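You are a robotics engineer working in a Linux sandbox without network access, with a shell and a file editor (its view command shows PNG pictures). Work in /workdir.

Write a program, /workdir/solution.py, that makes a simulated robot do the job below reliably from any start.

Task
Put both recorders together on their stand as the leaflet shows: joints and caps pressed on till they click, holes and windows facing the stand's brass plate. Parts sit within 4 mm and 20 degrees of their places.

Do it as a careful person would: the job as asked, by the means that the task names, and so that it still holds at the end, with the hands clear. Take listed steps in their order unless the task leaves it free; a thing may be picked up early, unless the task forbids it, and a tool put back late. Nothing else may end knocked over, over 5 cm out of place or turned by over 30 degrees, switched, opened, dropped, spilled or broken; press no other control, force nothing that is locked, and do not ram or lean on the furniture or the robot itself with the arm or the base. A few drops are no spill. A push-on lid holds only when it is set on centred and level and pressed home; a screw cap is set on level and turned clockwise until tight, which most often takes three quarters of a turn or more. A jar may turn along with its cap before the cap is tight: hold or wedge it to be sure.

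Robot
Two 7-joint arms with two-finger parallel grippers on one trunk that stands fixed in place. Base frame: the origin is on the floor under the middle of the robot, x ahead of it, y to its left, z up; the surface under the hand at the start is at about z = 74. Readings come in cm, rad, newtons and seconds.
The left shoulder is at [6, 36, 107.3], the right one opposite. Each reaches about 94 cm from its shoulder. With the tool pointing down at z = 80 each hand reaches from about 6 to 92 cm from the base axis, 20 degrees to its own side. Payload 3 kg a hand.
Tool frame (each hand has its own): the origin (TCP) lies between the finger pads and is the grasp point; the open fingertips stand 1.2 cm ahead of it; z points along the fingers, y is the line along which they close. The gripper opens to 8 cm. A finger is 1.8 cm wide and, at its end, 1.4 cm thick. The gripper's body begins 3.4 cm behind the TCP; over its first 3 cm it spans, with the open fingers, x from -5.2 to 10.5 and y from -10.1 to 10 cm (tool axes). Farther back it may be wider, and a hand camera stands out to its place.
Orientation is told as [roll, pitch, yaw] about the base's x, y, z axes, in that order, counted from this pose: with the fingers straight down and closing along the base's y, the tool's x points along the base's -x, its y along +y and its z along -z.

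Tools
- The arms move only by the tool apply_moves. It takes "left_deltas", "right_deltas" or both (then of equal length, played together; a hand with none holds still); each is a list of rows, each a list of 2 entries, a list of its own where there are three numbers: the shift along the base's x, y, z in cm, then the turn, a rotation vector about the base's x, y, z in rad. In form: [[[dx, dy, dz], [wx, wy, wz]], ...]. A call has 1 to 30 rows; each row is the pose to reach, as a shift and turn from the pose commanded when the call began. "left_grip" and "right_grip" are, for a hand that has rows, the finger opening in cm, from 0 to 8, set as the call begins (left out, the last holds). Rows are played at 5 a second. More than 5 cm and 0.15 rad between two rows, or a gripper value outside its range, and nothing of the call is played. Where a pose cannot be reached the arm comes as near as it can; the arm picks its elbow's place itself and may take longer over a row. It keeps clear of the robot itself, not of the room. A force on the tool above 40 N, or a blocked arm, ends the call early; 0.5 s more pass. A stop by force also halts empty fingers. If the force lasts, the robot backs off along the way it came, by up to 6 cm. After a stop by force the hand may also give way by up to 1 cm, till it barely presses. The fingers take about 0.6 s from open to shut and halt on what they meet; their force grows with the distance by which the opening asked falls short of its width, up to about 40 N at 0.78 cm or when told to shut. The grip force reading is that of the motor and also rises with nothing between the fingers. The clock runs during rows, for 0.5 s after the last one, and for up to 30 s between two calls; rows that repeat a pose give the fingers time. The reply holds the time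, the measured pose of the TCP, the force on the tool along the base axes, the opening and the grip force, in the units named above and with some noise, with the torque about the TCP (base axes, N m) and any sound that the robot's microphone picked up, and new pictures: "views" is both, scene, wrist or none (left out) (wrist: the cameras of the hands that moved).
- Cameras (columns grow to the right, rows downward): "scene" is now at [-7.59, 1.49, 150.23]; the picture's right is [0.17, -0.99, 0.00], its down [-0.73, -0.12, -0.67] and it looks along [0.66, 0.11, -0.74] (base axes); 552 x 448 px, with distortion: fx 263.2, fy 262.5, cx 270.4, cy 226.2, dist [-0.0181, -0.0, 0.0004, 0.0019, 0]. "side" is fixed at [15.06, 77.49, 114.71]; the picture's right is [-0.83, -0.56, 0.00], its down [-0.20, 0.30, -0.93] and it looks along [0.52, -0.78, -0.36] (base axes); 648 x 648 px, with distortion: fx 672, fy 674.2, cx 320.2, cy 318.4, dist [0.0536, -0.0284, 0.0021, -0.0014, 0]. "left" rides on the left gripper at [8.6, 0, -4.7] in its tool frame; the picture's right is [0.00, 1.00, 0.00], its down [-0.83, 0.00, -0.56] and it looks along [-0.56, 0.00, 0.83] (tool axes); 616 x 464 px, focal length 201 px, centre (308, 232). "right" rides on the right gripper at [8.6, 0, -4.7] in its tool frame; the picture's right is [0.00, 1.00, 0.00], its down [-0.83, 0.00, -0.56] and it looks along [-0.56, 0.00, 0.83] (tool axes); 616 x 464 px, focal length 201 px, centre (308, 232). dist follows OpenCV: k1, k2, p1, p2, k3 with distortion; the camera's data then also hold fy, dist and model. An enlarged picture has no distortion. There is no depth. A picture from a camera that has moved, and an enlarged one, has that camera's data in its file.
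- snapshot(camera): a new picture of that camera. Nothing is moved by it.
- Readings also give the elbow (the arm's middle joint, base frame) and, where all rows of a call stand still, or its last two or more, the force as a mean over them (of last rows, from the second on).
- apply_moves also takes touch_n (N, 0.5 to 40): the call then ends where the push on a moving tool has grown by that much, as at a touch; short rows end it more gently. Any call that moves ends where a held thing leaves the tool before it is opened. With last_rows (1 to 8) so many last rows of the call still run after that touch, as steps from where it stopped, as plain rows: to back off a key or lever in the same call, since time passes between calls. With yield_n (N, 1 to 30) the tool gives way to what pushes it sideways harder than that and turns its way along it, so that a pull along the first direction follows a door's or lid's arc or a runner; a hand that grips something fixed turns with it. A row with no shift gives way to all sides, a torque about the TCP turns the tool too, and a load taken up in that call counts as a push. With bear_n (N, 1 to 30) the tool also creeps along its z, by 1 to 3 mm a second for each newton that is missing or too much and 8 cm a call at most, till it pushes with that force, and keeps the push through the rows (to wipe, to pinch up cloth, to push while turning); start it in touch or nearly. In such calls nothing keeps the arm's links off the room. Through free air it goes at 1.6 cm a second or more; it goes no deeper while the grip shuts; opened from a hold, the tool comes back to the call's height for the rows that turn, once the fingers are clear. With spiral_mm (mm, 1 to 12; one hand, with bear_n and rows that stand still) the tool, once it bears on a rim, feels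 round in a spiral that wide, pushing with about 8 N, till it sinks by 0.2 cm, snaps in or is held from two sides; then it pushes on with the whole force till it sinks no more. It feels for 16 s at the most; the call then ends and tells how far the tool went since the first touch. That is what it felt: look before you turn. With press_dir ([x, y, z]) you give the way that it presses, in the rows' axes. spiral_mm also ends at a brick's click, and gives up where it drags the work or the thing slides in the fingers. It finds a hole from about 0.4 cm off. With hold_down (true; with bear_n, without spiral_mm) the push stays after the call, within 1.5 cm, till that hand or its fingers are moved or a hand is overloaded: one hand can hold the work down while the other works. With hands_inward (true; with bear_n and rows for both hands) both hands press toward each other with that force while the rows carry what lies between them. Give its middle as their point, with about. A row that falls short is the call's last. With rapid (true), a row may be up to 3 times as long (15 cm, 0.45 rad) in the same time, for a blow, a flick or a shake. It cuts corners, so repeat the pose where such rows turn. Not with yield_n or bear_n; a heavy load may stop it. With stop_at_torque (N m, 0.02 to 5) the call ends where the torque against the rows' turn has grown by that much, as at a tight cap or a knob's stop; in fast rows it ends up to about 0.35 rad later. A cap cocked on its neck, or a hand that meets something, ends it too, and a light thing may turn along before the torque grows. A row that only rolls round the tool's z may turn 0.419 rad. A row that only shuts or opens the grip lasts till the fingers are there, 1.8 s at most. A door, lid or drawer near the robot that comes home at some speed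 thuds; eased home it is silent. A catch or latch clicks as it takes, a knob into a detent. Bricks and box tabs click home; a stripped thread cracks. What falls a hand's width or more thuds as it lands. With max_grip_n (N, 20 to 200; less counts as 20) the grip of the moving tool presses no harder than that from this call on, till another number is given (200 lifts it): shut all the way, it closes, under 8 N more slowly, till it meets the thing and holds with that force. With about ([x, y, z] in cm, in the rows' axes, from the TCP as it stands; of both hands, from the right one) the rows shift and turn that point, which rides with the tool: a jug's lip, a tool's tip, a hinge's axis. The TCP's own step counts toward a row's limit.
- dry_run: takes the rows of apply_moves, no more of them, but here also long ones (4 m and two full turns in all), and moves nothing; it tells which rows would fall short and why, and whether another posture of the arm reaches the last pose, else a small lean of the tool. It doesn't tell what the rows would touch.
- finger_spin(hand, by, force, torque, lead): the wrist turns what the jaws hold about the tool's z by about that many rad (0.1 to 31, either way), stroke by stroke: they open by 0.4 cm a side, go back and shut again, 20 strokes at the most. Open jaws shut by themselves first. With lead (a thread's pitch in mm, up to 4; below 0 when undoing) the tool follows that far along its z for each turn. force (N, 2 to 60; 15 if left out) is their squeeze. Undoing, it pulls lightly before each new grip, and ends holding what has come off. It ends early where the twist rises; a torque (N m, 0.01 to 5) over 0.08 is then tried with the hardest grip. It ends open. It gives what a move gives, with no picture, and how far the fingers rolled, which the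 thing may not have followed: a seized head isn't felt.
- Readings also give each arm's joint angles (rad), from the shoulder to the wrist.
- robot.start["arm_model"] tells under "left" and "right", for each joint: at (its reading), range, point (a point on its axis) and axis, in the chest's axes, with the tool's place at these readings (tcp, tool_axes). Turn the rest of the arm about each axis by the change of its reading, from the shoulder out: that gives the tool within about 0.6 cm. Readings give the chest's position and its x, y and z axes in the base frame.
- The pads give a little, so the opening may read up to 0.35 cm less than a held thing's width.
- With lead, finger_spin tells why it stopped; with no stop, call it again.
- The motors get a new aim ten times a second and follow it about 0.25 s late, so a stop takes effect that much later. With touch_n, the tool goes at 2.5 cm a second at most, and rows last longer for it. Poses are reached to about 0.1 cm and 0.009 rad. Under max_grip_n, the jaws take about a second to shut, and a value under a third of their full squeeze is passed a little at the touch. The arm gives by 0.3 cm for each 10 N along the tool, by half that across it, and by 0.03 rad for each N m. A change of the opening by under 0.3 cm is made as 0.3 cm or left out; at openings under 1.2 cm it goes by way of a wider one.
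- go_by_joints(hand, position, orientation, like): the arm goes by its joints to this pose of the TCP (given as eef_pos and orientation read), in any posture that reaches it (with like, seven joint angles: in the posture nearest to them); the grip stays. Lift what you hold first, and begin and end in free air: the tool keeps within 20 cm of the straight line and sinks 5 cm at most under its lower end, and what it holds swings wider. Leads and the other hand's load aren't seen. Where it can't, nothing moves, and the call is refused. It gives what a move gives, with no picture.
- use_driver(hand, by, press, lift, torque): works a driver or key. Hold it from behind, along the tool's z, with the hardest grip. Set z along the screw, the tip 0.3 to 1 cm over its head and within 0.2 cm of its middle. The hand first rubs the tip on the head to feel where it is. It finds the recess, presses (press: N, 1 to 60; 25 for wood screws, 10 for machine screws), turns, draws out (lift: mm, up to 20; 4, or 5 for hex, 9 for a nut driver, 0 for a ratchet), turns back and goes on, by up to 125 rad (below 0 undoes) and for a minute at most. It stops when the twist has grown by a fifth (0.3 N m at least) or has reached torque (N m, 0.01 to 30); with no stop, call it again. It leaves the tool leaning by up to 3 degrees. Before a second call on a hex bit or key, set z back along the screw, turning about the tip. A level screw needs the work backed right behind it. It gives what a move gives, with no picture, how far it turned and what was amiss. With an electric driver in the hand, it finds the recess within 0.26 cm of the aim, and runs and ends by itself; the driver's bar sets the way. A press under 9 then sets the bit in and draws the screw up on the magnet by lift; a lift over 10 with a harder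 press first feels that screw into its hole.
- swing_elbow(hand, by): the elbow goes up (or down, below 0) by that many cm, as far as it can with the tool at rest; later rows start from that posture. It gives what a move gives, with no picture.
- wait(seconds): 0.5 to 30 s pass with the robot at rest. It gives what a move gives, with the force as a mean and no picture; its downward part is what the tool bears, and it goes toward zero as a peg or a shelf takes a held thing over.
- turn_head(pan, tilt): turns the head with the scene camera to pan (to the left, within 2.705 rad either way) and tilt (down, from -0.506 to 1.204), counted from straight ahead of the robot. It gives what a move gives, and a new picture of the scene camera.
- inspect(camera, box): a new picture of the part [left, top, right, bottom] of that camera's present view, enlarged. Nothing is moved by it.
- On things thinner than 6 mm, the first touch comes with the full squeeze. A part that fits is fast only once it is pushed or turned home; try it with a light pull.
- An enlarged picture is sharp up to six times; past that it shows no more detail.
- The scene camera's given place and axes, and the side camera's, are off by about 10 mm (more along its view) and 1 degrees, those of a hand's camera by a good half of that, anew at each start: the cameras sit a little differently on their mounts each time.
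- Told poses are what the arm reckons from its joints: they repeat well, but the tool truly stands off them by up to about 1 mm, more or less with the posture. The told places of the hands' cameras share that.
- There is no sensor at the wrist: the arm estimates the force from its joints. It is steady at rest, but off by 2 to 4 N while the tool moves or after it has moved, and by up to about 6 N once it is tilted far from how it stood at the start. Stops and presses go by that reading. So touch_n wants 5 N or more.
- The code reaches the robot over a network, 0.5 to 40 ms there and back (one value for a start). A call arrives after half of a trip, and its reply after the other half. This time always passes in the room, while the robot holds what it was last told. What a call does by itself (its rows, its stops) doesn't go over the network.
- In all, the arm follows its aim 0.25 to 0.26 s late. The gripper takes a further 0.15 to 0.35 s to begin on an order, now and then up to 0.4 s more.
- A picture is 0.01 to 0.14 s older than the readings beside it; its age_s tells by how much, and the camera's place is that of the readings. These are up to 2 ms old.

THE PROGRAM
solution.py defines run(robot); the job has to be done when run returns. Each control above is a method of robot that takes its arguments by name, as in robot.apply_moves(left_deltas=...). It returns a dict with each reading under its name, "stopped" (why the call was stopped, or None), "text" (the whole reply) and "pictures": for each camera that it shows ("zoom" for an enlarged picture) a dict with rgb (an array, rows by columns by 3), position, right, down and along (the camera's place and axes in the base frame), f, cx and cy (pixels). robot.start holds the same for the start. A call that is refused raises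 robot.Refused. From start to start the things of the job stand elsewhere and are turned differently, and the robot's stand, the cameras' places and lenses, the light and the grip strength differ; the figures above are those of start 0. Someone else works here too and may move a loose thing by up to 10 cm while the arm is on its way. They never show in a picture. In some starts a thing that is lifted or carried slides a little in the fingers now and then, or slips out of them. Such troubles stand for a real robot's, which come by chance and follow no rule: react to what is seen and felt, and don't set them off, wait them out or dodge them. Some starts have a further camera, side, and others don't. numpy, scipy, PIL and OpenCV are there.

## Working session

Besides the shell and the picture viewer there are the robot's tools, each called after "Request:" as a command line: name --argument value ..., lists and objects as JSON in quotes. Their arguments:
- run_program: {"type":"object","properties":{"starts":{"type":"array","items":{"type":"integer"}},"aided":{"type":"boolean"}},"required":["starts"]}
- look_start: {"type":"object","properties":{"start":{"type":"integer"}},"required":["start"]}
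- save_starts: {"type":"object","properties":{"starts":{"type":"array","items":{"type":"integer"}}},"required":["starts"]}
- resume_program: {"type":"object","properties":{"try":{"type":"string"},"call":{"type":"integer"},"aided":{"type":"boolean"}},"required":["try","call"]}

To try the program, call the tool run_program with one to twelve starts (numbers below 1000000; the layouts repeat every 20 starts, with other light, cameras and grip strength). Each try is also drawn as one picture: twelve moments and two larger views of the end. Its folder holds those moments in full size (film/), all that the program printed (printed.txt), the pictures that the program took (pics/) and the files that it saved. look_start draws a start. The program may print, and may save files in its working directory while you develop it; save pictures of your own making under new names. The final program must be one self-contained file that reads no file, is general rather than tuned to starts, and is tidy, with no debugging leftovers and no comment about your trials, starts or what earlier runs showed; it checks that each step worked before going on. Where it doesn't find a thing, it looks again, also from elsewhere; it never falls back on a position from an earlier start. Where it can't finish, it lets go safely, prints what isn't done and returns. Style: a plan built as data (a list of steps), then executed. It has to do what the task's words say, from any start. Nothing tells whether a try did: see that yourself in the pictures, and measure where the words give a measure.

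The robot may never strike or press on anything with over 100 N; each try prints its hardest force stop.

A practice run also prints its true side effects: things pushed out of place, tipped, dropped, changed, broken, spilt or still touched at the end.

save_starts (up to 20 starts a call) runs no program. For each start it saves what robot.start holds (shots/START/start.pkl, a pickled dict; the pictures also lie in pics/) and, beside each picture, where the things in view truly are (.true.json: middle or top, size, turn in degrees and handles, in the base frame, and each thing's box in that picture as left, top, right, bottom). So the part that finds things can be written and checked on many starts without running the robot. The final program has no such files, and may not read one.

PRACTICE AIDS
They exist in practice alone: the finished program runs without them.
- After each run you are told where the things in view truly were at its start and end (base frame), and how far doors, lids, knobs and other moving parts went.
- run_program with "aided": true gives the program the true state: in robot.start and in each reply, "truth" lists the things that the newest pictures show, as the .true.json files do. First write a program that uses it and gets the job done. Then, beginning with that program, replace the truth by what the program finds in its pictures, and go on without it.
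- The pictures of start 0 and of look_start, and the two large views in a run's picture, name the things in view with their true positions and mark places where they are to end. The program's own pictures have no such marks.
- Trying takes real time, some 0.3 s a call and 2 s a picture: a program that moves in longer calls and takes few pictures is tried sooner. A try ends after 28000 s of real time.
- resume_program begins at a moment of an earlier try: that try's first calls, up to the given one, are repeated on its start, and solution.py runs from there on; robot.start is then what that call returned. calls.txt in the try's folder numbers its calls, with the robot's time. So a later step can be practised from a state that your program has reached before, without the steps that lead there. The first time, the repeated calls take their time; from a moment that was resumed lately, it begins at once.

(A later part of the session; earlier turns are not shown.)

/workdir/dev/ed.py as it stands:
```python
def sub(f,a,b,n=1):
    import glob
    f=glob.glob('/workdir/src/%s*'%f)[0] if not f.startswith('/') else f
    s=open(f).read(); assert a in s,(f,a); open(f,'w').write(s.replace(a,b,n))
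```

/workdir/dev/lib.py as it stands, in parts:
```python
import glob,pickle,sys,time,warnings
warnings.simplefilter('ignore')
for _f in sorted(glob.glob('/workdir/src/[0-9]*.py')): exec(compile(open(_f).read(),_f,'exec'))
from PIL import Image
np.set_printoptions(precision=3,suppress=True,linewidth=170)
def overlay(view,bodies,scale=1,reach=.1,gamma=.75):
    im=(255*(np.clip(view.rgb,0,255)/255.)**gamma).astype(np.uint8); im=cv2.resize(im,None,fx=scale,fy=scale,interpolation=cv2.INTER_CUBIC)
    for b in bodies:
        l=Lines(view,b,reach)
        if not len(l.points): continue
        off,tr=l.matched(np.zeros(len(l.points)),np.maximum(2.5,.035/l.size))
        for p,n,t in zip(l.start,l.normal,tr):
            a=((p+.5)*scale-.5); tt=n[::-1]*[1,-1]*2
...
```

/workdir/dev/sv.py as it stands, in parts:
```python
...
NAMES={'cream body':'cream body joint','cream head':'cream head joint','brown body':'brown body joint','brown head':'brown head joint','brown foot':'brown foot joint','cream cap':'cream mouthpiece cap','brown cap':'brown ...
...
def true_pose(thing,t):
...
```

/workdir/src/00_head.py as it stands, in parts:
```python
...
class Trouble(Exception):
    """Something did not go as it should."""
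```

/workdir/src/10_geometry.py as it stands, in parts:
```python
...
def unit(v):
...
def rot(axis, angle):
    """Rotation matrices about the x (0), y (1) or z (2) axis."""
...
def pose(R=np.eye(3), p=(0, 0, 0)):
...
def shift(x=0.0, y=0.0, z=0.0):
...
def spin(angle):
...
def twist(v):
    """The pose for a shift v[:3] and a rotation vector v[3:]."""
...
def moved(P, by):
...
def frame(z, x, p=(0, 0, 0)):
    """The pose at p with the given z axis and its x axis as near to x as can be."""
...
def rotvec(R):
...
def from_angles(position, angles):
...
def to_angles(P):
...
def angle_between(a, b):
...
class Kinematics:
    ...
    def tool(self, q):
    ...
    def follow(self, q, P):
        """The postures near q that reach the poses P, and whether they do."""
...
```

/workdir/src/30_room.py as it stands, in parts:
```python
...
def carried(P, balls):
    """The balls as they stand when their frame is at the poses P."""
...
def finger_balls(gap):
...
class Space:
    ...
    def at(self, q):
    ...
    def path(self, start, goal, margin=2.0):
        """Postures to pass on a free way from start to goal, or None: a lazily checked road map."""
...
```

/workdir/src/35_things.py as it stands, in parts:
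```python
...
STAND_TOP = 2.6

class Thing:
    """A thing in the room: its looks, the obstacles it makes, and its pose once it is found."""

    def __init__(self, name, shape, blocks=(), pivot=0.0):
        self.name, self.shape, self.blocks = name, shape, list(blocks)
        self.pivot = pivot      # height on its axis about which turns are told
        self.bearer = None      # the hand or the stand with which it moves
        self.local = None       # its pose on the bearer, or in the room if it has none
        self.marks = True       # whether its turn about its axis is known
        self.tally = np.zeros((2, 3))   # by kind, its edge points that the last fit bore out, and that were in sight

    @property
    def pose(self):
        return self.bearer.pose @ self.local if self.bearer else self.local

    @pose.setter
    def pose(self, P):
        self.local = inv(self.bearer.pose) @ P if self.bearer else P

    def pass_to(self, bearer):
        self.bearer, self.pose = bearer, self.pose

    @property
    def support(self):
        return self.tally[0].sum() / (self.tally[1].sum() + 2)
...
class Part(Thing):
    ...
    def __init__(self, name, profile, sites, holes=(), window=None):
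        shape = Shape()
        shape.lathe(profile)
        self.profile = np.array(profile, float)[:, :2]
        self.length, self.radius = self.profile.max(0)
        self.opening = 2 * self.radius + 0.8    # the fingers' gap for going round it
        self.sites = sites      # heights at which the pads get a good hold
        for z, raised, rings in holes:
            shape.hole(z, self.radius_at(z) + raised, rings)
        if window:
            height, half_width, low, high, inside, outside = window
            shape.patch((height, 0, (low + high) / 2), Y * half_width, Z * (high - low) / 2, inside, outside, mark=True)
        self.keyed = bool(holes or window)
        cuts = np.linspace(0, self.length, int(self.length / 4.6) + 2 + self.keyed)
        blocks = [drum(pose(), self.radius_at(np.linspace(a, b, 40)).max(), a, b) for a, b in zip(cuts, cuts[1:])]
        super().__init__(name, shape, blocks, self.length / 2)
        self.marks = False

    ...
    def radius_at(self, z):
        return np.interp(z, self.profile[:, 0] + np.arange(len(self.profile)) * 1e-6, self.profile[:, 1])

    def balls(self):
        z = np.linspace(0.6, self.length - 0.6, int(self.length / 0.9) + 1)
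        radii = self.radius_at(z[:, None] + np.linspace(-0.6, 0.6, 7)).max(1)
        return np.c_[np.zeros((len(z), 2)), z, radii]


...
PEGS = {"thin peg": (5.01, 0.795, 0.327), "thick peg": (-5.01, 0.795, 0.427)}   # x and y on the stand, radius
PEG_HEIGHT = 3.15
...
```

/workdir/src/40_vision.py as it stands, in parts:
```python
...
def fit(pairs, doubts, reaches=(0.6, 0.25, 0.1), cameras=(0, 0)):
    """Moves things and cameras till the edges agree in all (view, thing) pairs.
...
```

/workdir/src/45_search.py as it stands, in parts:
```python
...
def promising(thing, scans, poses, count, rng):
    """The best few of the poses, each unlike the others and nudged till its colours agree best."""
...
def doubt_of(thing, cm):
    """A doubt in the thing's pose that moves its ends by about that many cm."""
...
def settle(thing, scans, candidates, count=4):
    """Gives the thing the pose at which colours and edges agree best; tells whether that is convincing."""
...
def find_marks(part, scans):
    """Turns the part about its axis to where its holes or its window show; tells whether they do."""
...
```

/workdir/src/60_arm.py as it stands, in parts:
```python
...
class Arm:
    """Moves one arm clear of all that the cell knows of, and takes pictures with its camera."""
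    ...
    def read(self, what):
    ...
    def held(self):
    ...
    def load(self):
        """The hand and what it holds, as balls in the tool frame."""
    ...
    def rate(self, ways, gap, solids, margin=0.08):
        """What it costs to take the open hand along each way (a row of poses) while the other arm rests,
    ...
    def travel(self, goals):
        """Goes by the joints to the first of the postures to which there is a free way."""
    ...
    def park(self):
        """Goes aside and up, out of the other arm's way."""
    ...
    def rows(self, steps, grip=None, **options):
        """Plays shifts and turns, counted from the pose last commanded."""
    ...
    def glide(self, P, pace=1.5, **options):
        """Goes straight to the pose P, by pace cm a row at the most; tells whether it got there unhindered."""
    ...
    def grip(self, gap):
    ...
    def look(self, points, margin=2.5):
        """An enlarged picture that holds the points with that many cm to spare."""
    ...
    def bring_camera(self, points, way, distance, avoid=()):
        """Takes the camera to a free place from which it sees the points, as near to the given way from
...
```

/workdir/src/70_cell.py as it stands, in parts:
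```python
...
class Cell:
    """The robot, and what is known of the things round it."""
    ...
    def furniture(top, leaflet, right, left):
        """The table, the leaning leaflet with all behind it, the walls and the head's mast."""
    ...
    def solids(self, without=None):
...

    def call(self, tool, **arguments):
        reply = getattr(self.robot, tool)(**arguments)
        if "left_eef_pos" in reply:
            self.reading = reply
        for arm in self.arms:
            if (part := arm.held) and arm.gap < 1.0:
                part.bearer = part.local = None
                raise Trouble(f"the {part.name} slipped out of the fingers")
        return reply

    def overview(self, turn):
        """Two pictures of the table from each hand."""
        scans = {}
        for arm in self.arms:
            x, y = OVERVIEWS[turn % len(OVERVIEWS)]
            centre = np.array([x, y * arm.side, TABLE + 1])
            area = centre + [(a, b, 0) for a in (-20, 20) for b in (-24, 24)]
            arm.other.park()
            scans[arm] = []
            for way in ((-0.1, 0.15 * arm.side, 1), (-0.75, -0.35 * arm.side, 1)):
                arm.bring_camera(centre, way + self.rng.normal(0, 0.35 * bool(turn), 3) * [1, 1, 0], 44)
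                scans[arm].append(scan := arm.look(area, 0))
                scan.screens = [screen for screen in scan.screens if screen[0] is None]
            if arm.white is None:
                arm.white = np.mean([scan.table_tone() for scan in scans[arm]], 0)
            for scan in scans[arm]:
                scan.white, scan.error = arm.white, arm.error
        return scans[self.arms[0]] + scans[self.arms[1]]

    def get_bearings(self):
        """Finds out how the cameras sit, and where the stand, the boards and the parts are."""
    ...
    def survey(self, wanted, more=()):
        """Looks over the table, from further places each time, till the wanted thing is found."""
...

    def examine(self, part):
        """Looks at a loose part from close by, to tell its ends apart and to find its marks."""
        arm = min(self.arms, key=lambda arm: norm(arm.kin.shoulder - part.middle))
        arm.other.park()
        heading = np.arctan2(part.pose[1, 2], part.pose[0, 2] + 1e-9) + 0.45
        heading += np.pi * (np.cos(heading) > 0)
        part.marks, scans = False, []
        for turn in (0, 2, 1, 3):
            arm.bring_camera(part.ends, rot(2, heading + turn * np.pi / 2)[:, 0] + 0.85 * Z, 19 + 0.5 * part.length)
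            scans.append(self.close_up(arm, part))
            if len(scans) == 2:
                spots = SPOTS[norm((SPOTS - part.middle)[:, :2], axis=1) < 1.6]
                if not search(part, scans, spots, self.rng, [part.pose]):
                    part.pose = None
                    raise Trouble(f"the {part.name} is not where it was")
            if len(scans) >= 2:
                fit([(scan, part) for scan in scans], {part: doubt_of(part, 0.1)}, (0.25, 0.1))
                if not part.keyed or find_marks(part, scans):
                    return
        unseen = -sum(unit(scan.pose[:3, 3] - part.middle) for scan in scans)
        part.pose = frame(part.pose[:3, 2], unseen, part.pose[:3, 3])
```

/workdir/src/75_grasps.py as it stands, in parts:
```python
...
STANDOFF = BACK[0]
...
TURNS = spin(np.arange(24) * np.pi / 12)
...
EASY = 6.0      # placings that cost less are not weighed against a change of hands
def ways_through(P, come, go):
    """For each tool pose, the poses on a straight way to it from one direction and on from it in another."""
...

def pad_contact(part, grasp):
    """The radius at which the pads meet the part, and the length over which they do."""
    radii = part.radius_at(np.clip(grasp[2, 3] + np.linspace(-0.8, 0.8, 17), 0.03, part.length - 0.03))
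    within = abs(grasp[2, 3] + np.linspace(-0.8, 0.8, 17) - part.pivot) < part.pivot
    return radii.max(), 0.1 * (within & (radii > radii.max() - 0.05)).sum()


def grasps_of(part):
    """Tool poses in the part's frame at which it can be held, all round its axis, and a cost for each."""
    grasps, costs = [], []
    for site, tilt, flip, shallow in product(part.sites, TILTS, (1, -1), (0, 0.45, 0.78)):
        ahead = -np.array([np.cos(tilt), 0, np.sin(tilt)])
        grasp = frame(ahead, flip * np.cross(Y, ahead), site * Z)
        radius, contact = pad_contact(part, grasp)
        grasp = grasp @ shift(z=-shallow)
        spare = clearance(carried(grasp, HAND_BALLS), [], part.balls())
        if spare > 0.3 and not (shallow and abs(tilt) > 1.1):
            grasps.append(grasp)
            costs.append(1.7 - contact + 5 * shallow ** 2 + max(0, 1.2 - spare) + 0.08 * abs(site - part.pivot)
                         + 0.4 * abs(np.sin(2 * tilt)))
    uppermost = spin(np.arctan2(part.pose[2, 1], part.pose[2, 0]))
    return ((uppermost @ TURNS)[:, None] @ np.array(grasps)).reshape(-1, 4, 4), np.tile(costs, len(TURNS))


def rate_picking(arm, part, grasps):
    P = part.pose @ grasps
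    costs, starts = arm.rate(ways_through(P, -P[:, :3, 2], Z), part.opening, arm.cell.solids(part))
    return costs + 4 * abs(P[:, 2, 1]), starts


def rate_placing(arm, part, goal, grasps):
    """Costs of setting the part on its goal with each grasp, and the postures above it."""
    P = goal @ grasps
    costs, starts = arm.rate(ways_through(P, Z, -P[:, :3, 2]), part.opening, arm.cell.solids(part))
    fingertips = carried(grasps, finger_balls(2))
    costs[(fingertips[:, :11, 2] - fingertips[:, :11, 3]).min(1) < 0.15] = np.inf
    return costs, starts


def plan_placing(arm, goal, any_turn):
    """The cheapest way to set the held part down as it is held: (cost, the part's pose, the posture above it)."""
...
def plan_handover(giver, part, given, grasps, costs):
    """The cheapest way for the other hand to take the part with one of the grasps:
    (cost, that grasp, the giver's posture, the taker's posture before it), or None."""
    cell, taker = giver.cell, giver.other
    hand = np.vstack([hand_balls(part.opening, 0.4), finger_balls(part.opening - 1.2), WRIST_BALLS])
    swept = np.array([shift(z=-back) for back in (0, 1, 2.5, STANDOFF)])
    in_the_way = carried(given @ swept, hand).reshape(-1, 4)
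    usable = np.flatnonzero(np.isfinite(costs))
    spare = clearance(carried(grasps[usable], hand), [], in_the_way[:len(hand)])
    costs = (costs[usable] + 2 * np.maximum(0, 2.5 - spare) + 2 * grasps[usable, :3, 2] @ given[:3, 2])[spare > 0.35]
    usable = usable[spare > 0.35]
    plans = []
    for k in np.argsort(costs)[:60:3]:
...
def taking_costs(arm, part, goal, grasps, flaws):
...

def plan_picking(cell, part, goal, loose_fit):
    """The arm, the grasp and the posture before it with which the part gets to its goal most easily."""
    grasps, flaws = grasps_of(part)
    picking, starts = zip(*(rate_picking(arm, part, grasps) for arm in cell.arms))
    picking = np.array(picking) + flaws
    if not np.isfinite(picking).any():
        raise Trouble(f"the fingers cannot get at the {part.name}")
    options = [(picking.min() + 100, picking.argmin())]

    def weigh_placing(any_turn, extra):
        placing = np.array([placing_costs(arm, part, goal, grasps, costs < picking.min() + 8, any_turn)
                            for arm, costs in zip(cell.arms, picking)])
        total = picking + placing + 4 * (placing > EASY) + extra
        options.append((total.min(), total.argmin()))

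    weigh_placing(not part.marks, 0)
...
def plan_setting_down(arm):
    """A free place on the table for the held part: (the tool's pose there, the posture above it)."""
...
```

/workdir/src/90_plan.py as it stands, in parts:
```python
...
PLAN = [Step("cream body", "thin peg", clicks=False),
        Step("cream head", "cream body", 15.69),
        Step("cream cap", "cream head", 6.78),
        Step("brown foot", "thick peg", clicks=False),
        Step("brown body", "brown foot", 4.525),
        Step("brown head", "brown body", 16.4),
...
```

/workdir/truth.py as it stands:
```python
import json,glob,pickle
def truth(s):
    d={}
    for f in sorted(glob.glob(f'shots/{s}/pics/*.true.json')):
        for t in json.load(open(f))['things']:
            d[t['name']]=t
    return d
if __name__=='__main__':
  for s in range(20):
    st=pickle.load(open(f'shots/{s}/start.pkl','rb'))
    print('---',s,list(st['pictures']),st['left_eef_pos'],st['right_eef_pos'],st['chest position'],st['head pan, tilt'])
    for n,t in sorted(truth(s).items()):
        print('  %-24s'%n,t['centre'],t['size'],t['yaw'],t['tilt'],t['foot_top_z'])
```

View /tmp/a.png

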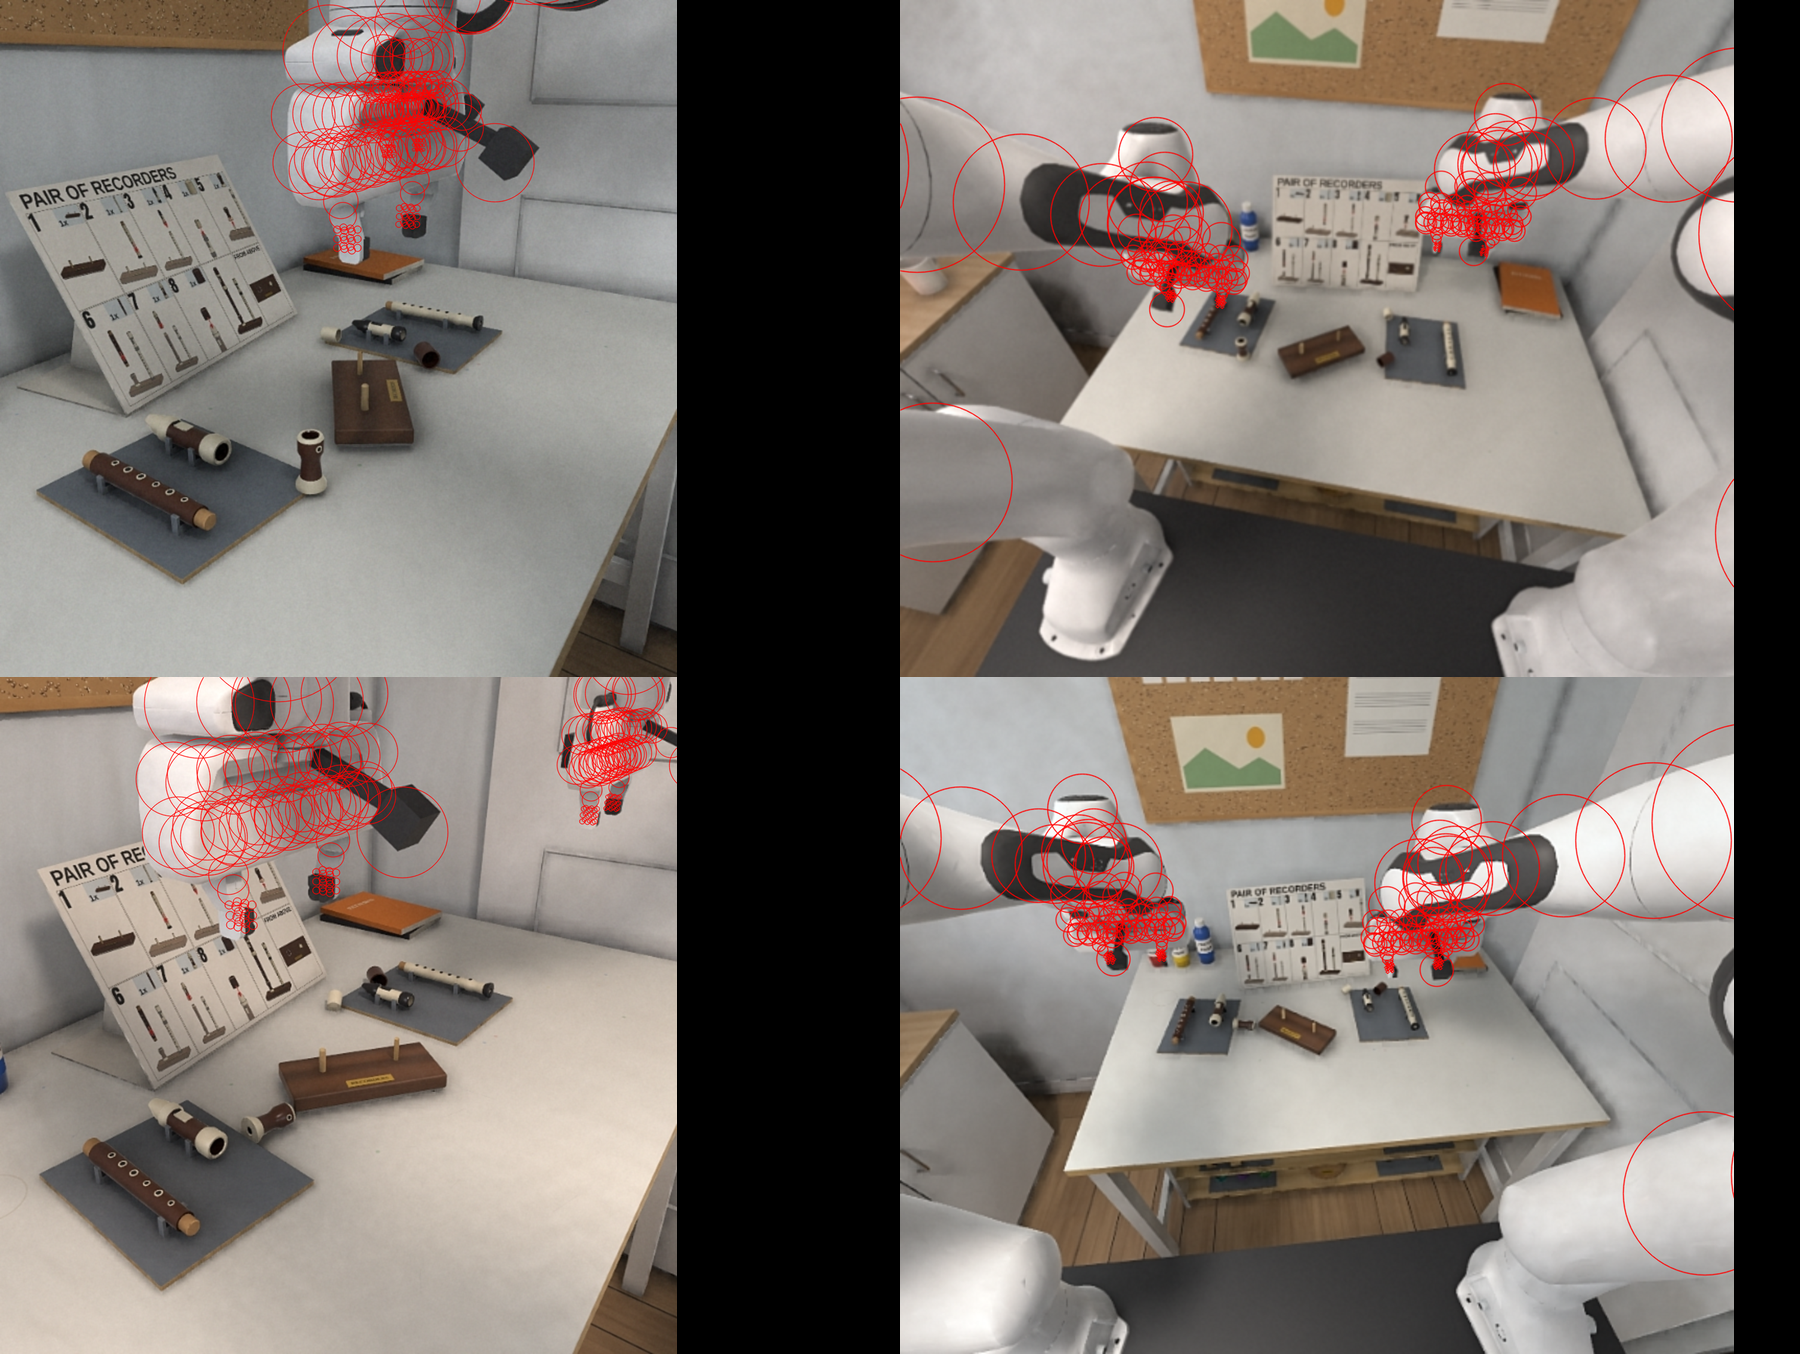

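```bash
cd /workdir; cat > src/80_skills.py <<'E'
# ---------------------------------------------------------------- handling the parts

STIFFNESS = 25.0    # N for each cm that the arm is sent on against a stop


def recognised(thing):
    """Whether the last fit bore the thing out, both along and across it."""
    borne, seen = thing.tally
    return thing.support > 0.6 and (borne + 4 > 0.45 * seen).all()


def check_hold(arm):
    """Looks how the part sits in the fingers now; tells how far its ends have slid."""
    part = arm.held
    scan, before, ends = arm.look(part.ends), part.pose, part.ends
    fit([(scan, part)], {part: doubt_of(part, 0.15)}, (0.4, 0.2, 0.1))
    if not recognised(part):
        slides = arm.cell.rng.uniform(-1, 1, (3000, 6)) * [3.5, 0, 2, 0, 0.7, 0] * arm.cell.rng.random((3000, 1))
        slid = arm.pose @ pose(rot(1, slides[:, 4]), slides[:, :3]) @ inv(arm.pose) @ before
        if not settle(part, [scan], [before, *promising(part, [scan], slid, 3, arm.cell.rng)]):
            part.pose = before
    return norm(part.ends - ends, axis=1).max()


def take(arm, part, grasp):
    """From the standoff: looks whether the part is still there, goes in and shuts the fingers on it."""
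    for back in (STANDOFF, 2.5):
        arm.glide(part.pose @ grasp @ shift(z=-back))
        before = part.pose
        fit([(arm.look(part.ends), part)], {part: doubt_of(part, 0.12)}, (0.4, 0.2, 0.1))
        if not recognised(part):
            part.pose, amiss = before, "is not where it was"
            break
    else:
        amiss = "could not be reached"
        if arm.glide(part.pose @ grasp, pace=0.4, touch_n=8):
            arm.grip(0)
            if abs(arm.gap + 0.15 - part.width_at(grasp)) < 0.3:
                return part.pass_to(arm)
            amiss = "is not between the fingers as it should be"
            arm.grip(part.opening(grasp))
    arm.glide(part.pose @ grasp @ shift(z=-STANDOFF))
    raise Trouble(f"the {part.name} {amiss}")


def withdraw(arm, gap):
    arm.grip(gap)
    arm.glide(arm.pose @ shift(z=-STANDOFF), pace=1.0)


def let_go(arm):
    part = arm.held
    gap = part.opening(inv(part.local))
    part.pass_to(None)
    withdraw(arm, gap)


def fetch(cell, step, part):
    arm, grasp, posture = plan_picking(cell, part, cell.site(step)[1], not step.clicks)
    arm.other.park()
    arm.grip(part.opening(grasp))
    arm.travel([posture])
    take(arm, part, grasp)
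    arm.glide(moved(arm.pose, STANDOFF * Z), pace=1.0)
    check_hold(arm)


def hand_over(giver, grasp, giving, taking):
    part, taker = giver.held, giver.other
    taker.park()
    giver.travel([giving])
    if check_hold(giver) < 0.5:
        gap = part.opening(inv(part.local))
        taker.grip(part.opening(grasp))
        taker.travel([taking])
        take(taker, part, grasp)
        withdraw(giver, gap)


def set_down(arm):
    """Lays the held part on a free place of the table."""
    P, posture = plan_setting_down(arm)
    arm.other.park()
    arm.travel([posture])
    arm.glide(moved(P, 1.5 * Z))
    arm.glide(P, pace=0.2, touch_n=6)
    let_go(arm)


def press(arm, seat, step, depth):
    """Pushes the tool down to the pose seat, till the joint clicks or stands firm, and takes the load off again;
    tells whether the part has gone on rather than come to rest on a rim."""
    at_rest = arm.force
    arm.glide(moved(seat, (0.9 if step.clicks else 0.2) * Z), pace=0.3, touch_n=6)
    aim, clicked = arm.pose[2, 3], False
    while aim > seat[2, 3] - 3:
        aim -= 0.2
        clicked = "snap" in (reply := arm.rows([[0, 0, -0.2, 0, 0, 0]] * 3))["text"]
        push, short = (arm.force - at_rest)[2], arm.pose[2, 3] - seat[2, 3]
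        if reply["stopped"]:
            aim = arm.pose[2, 3]
        if clicked or reply["stopped"] or push > (33 if step.clicks and short < depth - 0.45 else 11):
            break
    arm.rows([[0, 0, (arm.pose[2, 3] - aim) * share, 0, 0, 0] for share in (0.5, 1, 1)])
    return clicked or short < depth - 0.45


def measure(scans, part, base):
    """Fits a part and the thing under it together, for where they are to each other; tells whether both showed."""
    before = part.pose, base.pose
    fit(list(product(scans, (part, base))), {part: doubt_of(part, 0.2), base: doubt_of(base, 0.12)},
        (0.5, 0.25, 0.1), cameras=(0.05, 0.001))
    if recognised(part) and recognised(base):
        return True
    part.pose, base.pose = before
    return False


def mount(arm, step, place, posture, any_turn):
    """Takes the held part over its place, measures it there with both cameras, and sets it on."""
    cell, part, helper = arm.cell, arm.held, arm.other
    base, _, depth = cell.site(step)
    helper.park()
    arm.travel([posture])
    if check_hold(arm) > 0.6:
        return
    arm.glide(moved(place, (depth + 1.3) * Z) @ inv(part.local))
    sight = np.vstack([part.ends, place[:3, 3] + [[0, 0, depth - 0.5], [0, 0, -1.5 * step.clicks]]])
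    scans, ways = [arm.look(sight)], []
    for way in (part.pose[:3, 0], unit(at(helper.kin.tool(helper.rest), 0 * Z) - sight[0]) * [1, 1, 0]):
        ways.append(helper.bring_camera(sight, way + 0.3 * Z, 20 + 0.6 * part.length, ways))
        scans.append(helper.look(sight))
    if not measure(scans, part, base):
        arm.glide(moved(arm.pose, 4 * Z))
        raise Trouble(f"the {part.name} and its place could not be measured")
    if part.keyed and not part.marks and (find_marks(part, scans) or step.clicks):
        return
    goal = cell.site(step)[1]
    seat = frame(Z, (part.pose if any_turn else goal)[:3, 0], goal[:3, 3]) @ inv(part.local)
    above = moved(seat, (depth + 0.7) * Z)
    if norm(above[:3, 3] - arm.pose[:3, 3]) > 1.5 or norm(rotvec(above[:3, :3] @ arm.pose[:3, :3].T)) > 0.15:
        return
    if not arm.glide(above, pace=0.3) or not arm.glide(above) or not press(arm, seat, step, depth):
        arm.glide(moved(above, 2 * Z), pace=0.5)
        raise Trouble(f"the {part.name} did not go onto its place")
    let_go(arm)
    part.pose = frame(Z, part.pose[:3, 0], goal[:3, 3])
    return [helper.look(sight), arm.look(sight)]


def deliver(arm, step):
    """Takes the held part one move nearer to its place; returns pictures of it if that has set it there."""
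    part, goal = arm.held, arm.cell.site(step)[1]
    cost, place, posture = plan_placing(arm, goal, not part.marks)
    options = [(cost + 4 * (cost > EASY), mount, (step, place, posture, not part.marks)), (100, set_down, ())]
    if cost > EASY and not step.clicks:
        cost, place, posture = plan_placing(arm, goal, True)
        options.append((cost + 2 * EASY, mount, (step, place, posture, True)))
    if cost > EASY and not held_by_ends(inv(part.local)):
        grasps, flaws = grasps_of(part)
        costs = taking_costs(arm.other, part, goal, grasps, flaws)
        if plan := plan_handover(arm, part, inv(part.local), grasps, costs):
            options.append((plan[0] + 3, hand_over, plan[1:]))
    _, move, arguments = min(options, key=lambda option: option[0])
    return move(arm, *arguments)


def misfit(part, goal):
    """How far the part is from its goal: sideways, in height, in lean and in turn."""
    off = inv(goal) @ part.pose
    return norm(off[:2, 3]), off[2, 3], angle_between(off[:3, 2], Z), abs(np.arctan2(off[1, 0], off[0, 0])) * part.keyed


def carry_out(cell, step):
    """Works at one step till the part is seen to sit as it should."""
    part, troubles, scans = cell.part(step.part), 0, None
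    for _ in range(30):
        try:
            if part.bearer:
                scans = deliver(part.bearer, step)
                continue
            if not (scans and measure(scans, part, cell.site(step)[0]) and (part.marks or not part.keyed)):
                scans = cell.examine(part, cell.site(step)[1])
            aside, height, lean, turn = misfit(part, cell.site(step)[1])
            if aside < 0.3 and abs(height) < 0.25 and lean < 0.08 and turn < 0.2:
                return part.pass_to(cell.stand)
            scans = None
            fetch(cell, step, part)
        except Trouble as trouble:
            print(f"{part.name}: {trouble}")
            scans, troubles = None, troubles + 1
            if troubles > 6:
                break
    raise Trouble(f"the {part.name} could not be put on the {step.onto}")


E
cat >> src/90_plan.py <<'E'


def run(robot):
    cell, to_do = Cell(robot), list(PLAN)
    try:
        cell.get_bearings()
        while to_do:
            carry_out(cell, to_do[0])
            print(f"The {to_do[0].part} sits on the {to_do.pop(0).onto}.")
    except Trouble as trouble:
        print(f"Stopped: {trouble}. Not put on: {', '.join(step.part for step in to_do)}.")
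    for arm in sorted(cell.arms, key=lambda arm: arm.held is None):
        try:
            if arm.held:
                set_down(arm)
            arm.park()
        except Trouble as trouble:
            print(f"The {arm.name} hand is not clear: {trouble}.")
E
cd dev; python3 - <<'E'
from ed import sub
sub('35','''        self.opening = 2 * self.radius + 0.8    # the fingers' gap for going round it
''','')
sub('35','''    def balls(self):''','''    def opening(self, grasp=np.eye(4)):
        """The fingers' gap for going round it."""
        return 0.8 + (self.length if held_by_ends(grasp) else 2 * self.radius)

    def width_at(self, grasp):
        return self.length if held_by_ends(grasp) else 2 * self.radius_at(grasp[2, 3] + np.linspace(-0.7, 0.7, 15)).max()

    def balls(self):''')
sub('35','''class Thing:''','''def held_by_ends(grasp):
    return abs(grasp[2, 1]) > 0.9


class Thing:''')
sub('35','self.profile[:, 0] + np.arange(len(self.profile)) * 1e-6, self.profile[:, 1])','self.profile[:, 0] + np.arange(len(self.profile)) * 1e-6, self.profile[:, 1])')
s=open('/workdir/src/75_grasps.py').read()
s=s.replace('part.opening,','part.opening(),').replace('part.opening -','part.opening() -')
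a=s.index('def pad_contact'); b=s.index('def grasps_of')
s=s[:a]+s[b:]
open('/workdir/src/75_grasps.py','w').write(s)
sub('75','''        radius, contact = pad_contact(part, grasp)
''','''        contact = 0.1 * np.sum(2 * part.radius_at(site + np.linspace(-0.8, 0.8, 17)) > part.width_at(grasp) - 0.1)
''')
sub('75','''    uppermost = spin(np.arctan2(part.pose[2, 1], part.pose[2, 0]))
    return ((uppermost @ TURNS)[:, None] @ np.array(grasps)).reshape(-1, 4, 4), np.tile(costs, len(TURNS))
''','''    return all_round(part, grasps), np.tile(costs, len(TURNS))
''')
sub('75','''def grasps_of(part):''','''def all_round(part, grasps):
    """The grasps turned about the part's axis by steps, beginning with its uppermost side."""
    uppermost = spin(np.arctan2(part.pose[2, 1], part.pose[2, 0]))
    return ((uppermost @ TURNS)[:, None] @ np.array(grasps)).reshape(-1, 4, 4)


def grasps_of(part):''')
sub('75','''    costs, starts = arm.rate(ways_through(P, -P[:, :3, 2], Z), part.opening(), arm.cell.solids(part))''','''    costs, starts = arm.rate(ways_through(P, -P[:, :3, 2], Z), part.opening(grasps[0]), arm.cell.solids(part))''')
sub('75','''    fingertips = carried(grasps, finger_balls(2))
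    costs[(fingertips[:, :11, 2] - fingertips[:, :11, 3]).min(1) < 0.15] = np.inf
''','''    fingers = carried(grasps, finger_balls(part.opening()))
    costs[(fingers[..., 2] - np.minimum(fingers[..., 3], 0.9)).min(1) < 0.15] = np.inf
''')
sub('75','''    if not np.isfinite(picking).any():
        raise Trouble(f"the fingers cannot get at the {part.name}")
''','''    if not np.isfinite(picking).any():
        return plan_picking_by_ends(cell, part)
''')
sub('75','''def plan_picking(cell''','''def plan_picking_by_ends(cell, part):
    """For a short part that is hemmed in, and has to be laid somewhere else first."""
    grasps = all_round(part, [frame(-X, flip * Y, part.pivot * Z) @ shift(z=-shallow)
                              for flip in (1, -1) for shallow in (0.45, 0.78)])
    costs, starts = zip(*(rate_picking(arm, part, grasps) for arm in cell.arms))
    if part.length > 7 or not np.isfinite(costs).any():
        raise Trouble(f"the fingers cannot get at the {part.name}")
    a, g = divmod(np.argmin(costs), len(grasps))
    return cell.arms[a], grasps[g], starts[a][g]


def plan_picking(cell''')
sub('75',"part.opening(), cell.solids(), 0.02)","part.opening(inv(part.local)), cell.solids(), 0.02)")
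sub('60','''    @property
    def other(self):''','''    @property
    def force(self):
        return self.read("mean force" if f"{self.name}_mean force" in self.cell.reading else "force")

    @property
    def other(self):''')
sub('70','''    def call(self, tool''','''    def part(self, name):
        return next(part for part in self.parts if part.name == name)

    def site(self, step):
        """The thing that the step's part goes onto, the part's pose there, and how far it slides to get there."""
        if step.onto in PEGS:
            base, point, depth = self.stand, [*PEGS[step.onto][:2], STAND_TOP], PEG_HEIGHT
        else:
            base = self.part(step.onto)
            point, depth = step.height * Z, base.length - step.height
        return base, frame(Z, -self.stand.pose[:3, 1], at(base.pose, point)), depth

    def call(self, tool''')
sub('70','''    def examine(self, part):
        """Looks at a loose part from close by, to tell its ends apart and to find its marks."""
''','''    def examine(self, part, goal):
        """Looks at a loose part from close by, to tell its ends apart and to find its marks; returns the pictures."""
        if part.pose is None:
            self.survey(part, [goal])
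''')
sub('70','''                    return
        unseen =''','''                    return scans
        unseen =''')
sub('70','''        part.pose = frame(part.pose[:3, 2], unseen, part.pose[:3, 3])
''','''        part.pose = frame(part.pose[:3, 2], unseen, part.pose[:3, 3])
        return scans
''')
sub('35','''        return np.interp(z, self.profile[:, 0] + np.arange(len(self.profile)) * 1e-6, self.profile[:, 1])''','''        return np.interp(z, self.profile[:, 0] + np.arange(len(self.profile)) * 1e-6, self.profile[:, 1], 0, 0)''')
E
cat > fake.py <<'E'
"""planning only: kinematic fake robot, truth in place of vision"""
from sv import *
import lib
sys.path.insert(0,'/workdir'); import os; os.chdir('/workdir')
from truth import truth
class Fake:
    class Refused(Exception): pass
    def __init__(s,n):
        s.start=pickle.load(open(f'/workdir/shots/{n}/start.pkl','rb')); s.r={k:v for k,v in s.start.items() if k!='pictures'}; s.n=0; s.worst=9
    def set(s,h,P,q): s.r=dict(s.r); s.r[h+'_eef_pos']=P[:3,3].tolist(); s.r[h+'_orientation']=to_angles(P); s.r[h+'_joint angles']=list(q); s.n+=1; return s.r
    def go_by_joints(s,hand,position,orientation,like): return s.set(hand,from_angles(position,orientation),like)
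    def apply_moves(s,**k):
        arm=[a for a in s.cell.arms if a.name+'_deltas' in k][0]; d=k[arm.name+'_deltas'][-1]; P=arm.pose; P=pose(twist([0,0,0,*d[1]])[:3,:3]@P[:3,:3],P[:3,3]+d[0])
        q,ok=arm.kin.follow(arm.q,P)
        if not ok[0]: print('   glide fails')
        r=s.set(arm.name,P,q[0])
        if arm.name+'_grip' in k:
            g=k[arm.name+'_grip']
            if g==0: p=min((p for p in s.cell.parts if p.bearer is not s.cell.stand),key=lambda p:norm(p.middle-P[:3,3])-.5*p.length*(norm(np.cross(p.pose[:3,2],p.middle-P[:3,3]))<1)); g=p.width_at(inv(p.pose)@P)-.15
            r[arm.name+'_finger_gap']=g
        return r
LOG=[]
def nofit(pairs,doubts,*a,**k):
    for t in doubts: t.tally=np.full((2,3),50.)
def nopress(arm,seat,*a): arm.glide(seat); return True
lib.fit=nofit; lib.press=nopress; Arm.look=lambda *a,**k:1
def noexamine(c,part,goal): part.marks=part.keyed; return [1]
Cell.examine=noexamine
def gdesc(g): return 'z%.1f t%.0f a%.0f s%.1f'%(g[2,3],np.degrees(np.arcsin(-np.clip(g[2,2],-1,1))),np.degrees(np.arctan2(-g[1,2],-g[0,2])),np.hypot(*g[:2,3]))+(' ENDS' if held_by_ends(g) else '')
def spy(name,f):
    o=getattr(lib,name)
    def w(*a): LOG.append(f(*a)); return o(*a)
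    setattr(lib,name,w)
spy('take',lambda a,p,g:'take %s %s'%(a.name[0],gdesc(g))); spy('set_down',lambda a:'SETDOWN'); spy('mount',lambda a,st,pl,po,t:'mount'+'*'*(t and a.held.keyed))
def setup(n,rng=None):
    c=Cell(Fake(n)); c.robot.cell=c; tr=truth(n)
    for th in c.things: th.pose=true_pose(th,tr[NAMES[th.name]])
    x,y,_=c.middle=np.mean([b.middle for b in c.boards],0); c.room=c.furniture(74,x+16.3,y-63,y+75)
    for a in c.arms: a.park()
    if rng: c.parts[3].pose=c.parts[3].pose@spin(rng.uniform(0,7))
    return c
if __name__=='__main__':
  for n in map(int,sys.argv[1:]):
    c=setup(n%20,np.random.default_rng(n)); print('layout',n)
    for st,part in zip(PLAN,c.parts):
      LOG.clear(); t0=time.time()
      try: lib.carry_out(c,st)
      except Trouble as e: print('  !!',e); part.bearer=None; part.pose=c.site(st)[1]; part.pass_to(c.stand)
      if len(LOG)>2 or time.time()-t0>5: print('  %-10s'%part.name,', '.join(LOG),' t %.1f'%(time.time()-t0),flush=True)
    print('  calls',c.robot.n)
E
(python3 fake.py $(seq 0 9) > /tmp/f0.txt 2>&1 &  python3 fake.py $(seq 10 19) > /tmp/f1.txt 2>&1; wait); cat /tmp/f0.txt /tmp/f1.txt
```

```text
layout 0
  calls 166
layout 1
  cream body take r z9.5 t-0 a-0 s0.0, mount*, take l z14.6 t-0 a-120 s0.0, mount  t 3.6
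  cream head take r z3.8 t-0 a-0 s0.0, take l z6.3 t-0 a180 s0.0, mount  t 6.9
  brown body take l z8.4 t-0 a-0 s0.0, take r z15.3 t15 a-165 s0.0, mount  t 5.5
  brown head take l z5.2 t-0 a-0 s0.0, take r z8.6 t-0 a-150 s0.4, mount  t 4.8
  calls 247
layout 2
brown cap: the left arm finds no free way
  brown cap  take r z1.8 t-0 a180 s0.4, mount, mount  t 1.9
  calls 172
layout 3
  cream cap  take r z1.4 t-0 a180 s0.8 ENDS, SETDOWN, take r z1.4 t-0 a180 s0.4, mount  t 3.4
  brown foot take l z2.5 t-0 a161 s0.8, take r z4.9 t15 a11 s0.4, mount  t 2.5
  calls 191
layout 4
  cream body take r z9.5 t-0 a-0 s0.0, mount*, take r z11.9 t-0 a-120 s0.0, mount  t 4.5
  cream head take r z3.8 t-0 a-0 s0.0, take l z6.3 t-0 a165 s0.0, mount  t 6.5
  brown body take l z8.4 t-0 a-0 s0.0, take r z15.3 t30 a-150 s0.0, mount  t 5.4
  brown head take l z5.2 t-0 a-0 s0.0, take r z8.6 t15 a-165 s0.0, mount  t 5.1
  brown cap  take r z0.5 t-90 a120 s0.0, take l z2.8 t90 a30 s0.0, mount  t 5.2
  calls 251
layout 5
  calls 164
layout 6
  calls 171
layout 7
brown head: the right arm finds no free way
brown head: the right arm finds no free way
brown head: the right arm finds no free way
brown head: the right arm finds no free way
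brown head: the right arm finds no free way
brown head: the right arm finds no free way
brown head: the right arm finds no free way
  !! the brown head could not be put on the brown body
  brown head   t 12.0
  calls 136
layout 8
cream cap: the left arm finds no free way
cream cap: the left arm finds no free way
cream cap: the left arm finds no free way
cream cap: the left arm finds no free way
cream cap: the left arm finds no free way
cream cap: the left arm finds no free way
cream cap: the left arm finds no free way
  !! the cream cap could not be put on the cream head
  cream cap  take r z2.4 t15 a180 s0.4, mount, mount, mount, mount, mount, mount, mount  t 2.7
  calls 170
layout 9
brown cap: the left arm finds no free way
brown cap: the left arm finds no free way
brown cap: the left arm finds no free way
brown cap: the left arm finds no free way
brown cap: the left arm finds no free way
brown cap: the left arm finds no free way
brown cap: the left arm finds no free way
  !! the brown cap could not be put on the brown head
  brown cap    t 19.6
  calls 145
layout 10
cream cap: the fingers cannot get at the cream cap
cream cap: the fingers cannot get at the cream cap
cream cap: the fingers cannot get at the cream cap
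cream cap: the fingers cannot get at the cream cap
cream cap: the fingers cannot get at the cream cap
cream cap: the fingers cannot get at the cream cap
cream cap: the fingers cannot get at the cream cap
  !! the cream cap could not be put on the cream head
  cream cap    t 8.9
brown foot: the left arm finds no free way
brown foot: the left arm finds no free way
brown foot: the left arm finds no free way
brown foot: the left arm finds no free way
brown foot: the left arm finds no free way
brown foot: the left arm finds no free way
brown foot: the left arm finds no free way
  !! the brown foot could not be put on the thick peg
  brown foot take l z2.4 t-15 a157 s0.4, take r z4.9 t15 a7 s0.4, mount, mount, mount, mount, mount, mount, mount  t 4.4
  calls 169
layout 11
brown foot: the right arm finds no free way
  brown foot take l z4.8 t-0 a128 s0.8, mount*, mount*, take l z4.8 t90 a-45 s0.0, mount  t 3.1
  calls 194
layout 12
cream cap: the left arm finds no free way
cream cap: the left arm finds no free way
cream cap: the left arm finds no free way
cream cap: the left arm finds no free way
  cream cap  take r z1.4 t-0 a180 s0.8, mount, mount, mount, mount, mount  t 1.9
  brown body take l z8.4 t-0 a-0 s0.0, take r z15.3 t-0 a-150 s0.0, mount  t 5.3
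  brown head take l z5.2 t-15 a-0 s0.0, take r z8.6 t-0 a-150 s0.0, mount  t 5.2
  calls 209
layout 13
  cream body take r z9.5 t-0 a-0 s0.0, mount*, take l z11.9 t30 a45 s0.0, mount  t 4.6
  cream head take r z0.8 t-0 a-0 s0.0, take l z6.3 t-0 a180 s0.0, mount  t 7.8
brown foot: the right arm finds no free way
brown foot: the right arm finds no free way
brown foot: the right arm finds no free way
  brown foot take l z4.8 t60 a-165 s0.0, mount, mount, mount, mount  t 2.2
  brown body take l z8.4 t-0 a-0 s0.0, take r z15.3 t-0 a-150 s0.0, mount  t 4.1
  brown head take l z5.2 t-15 a-0 s0.0, take r z8.6 t15 a165 s0.0, mount  t 4.7
  calls 241
layout 14
  brown foot take l z2.4 t-15 a-153 s0.4, take r z4.8 t60 a-18 s0.0, mount  t 2.9
  calls 182
layout 15
  cream body take r z9.5 t-0 a-0 s0.0, mount*, take r z11.9 t-0 a-105 s0.0, mount  t 4.6
  cream head take r z3.8 t-0 a-0 s0.0, take l z6.3 t-0 a180 s0.0, mount  t 6.6
brown foot: the right arm finds no free way
brown foot: the right arm finds no free way
  brown foot take l z4.8 t60 a-165 s0.0, mount, mount, mount  t 2.6
  brown body take l z8.4 t-0 a-0 s0.0, take r z15.3 t-15 a180 s0.0, mount  t 5.8
  brown head take l z5.2 t-0 a-0 s0.0, take r z8.6 t-0 a165 s0.4, mount  t 4.8
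  calls 244
layout 16
  cream cap  take r z0.3 t-0 a180 s0.4, take l z2.7 t60 a-90 s0.2, mount  t 5.2
brown cap: the left arm finds no free way
brown cap: the left arm finds no free way
brown cap: the left arm finds no free way
brown cap: the left arm finds no free way
brown cap: the left arm finds no free way
brown cap: the left arm finds no free way
brown cap: the left arm finds no free way
  !! the brown cap could not be put on the brown head
  brown cap    t 24.0
  calls 167
layout 17
  brown foot take l z4.8 t-0 a-159 s0.4, mount*, take r z4.8 t90 a90 s0.0, mount  t 5.9
  calls 191
layout 18
cream head: the left arm finds no free way
cream head: the left arm finds no free way
cream head: the left arm finds no free way
  cream head take r z3.9 t15 a-15 s0.4, mount, mount, mount, mount  t 3.4
  calls 180
layout 19
  cream body take r z9.5 t15 a-0 s0.0, mount*, take l z11.9 t15 a180 s0.0, mount  t 4.8
  calls 182
```

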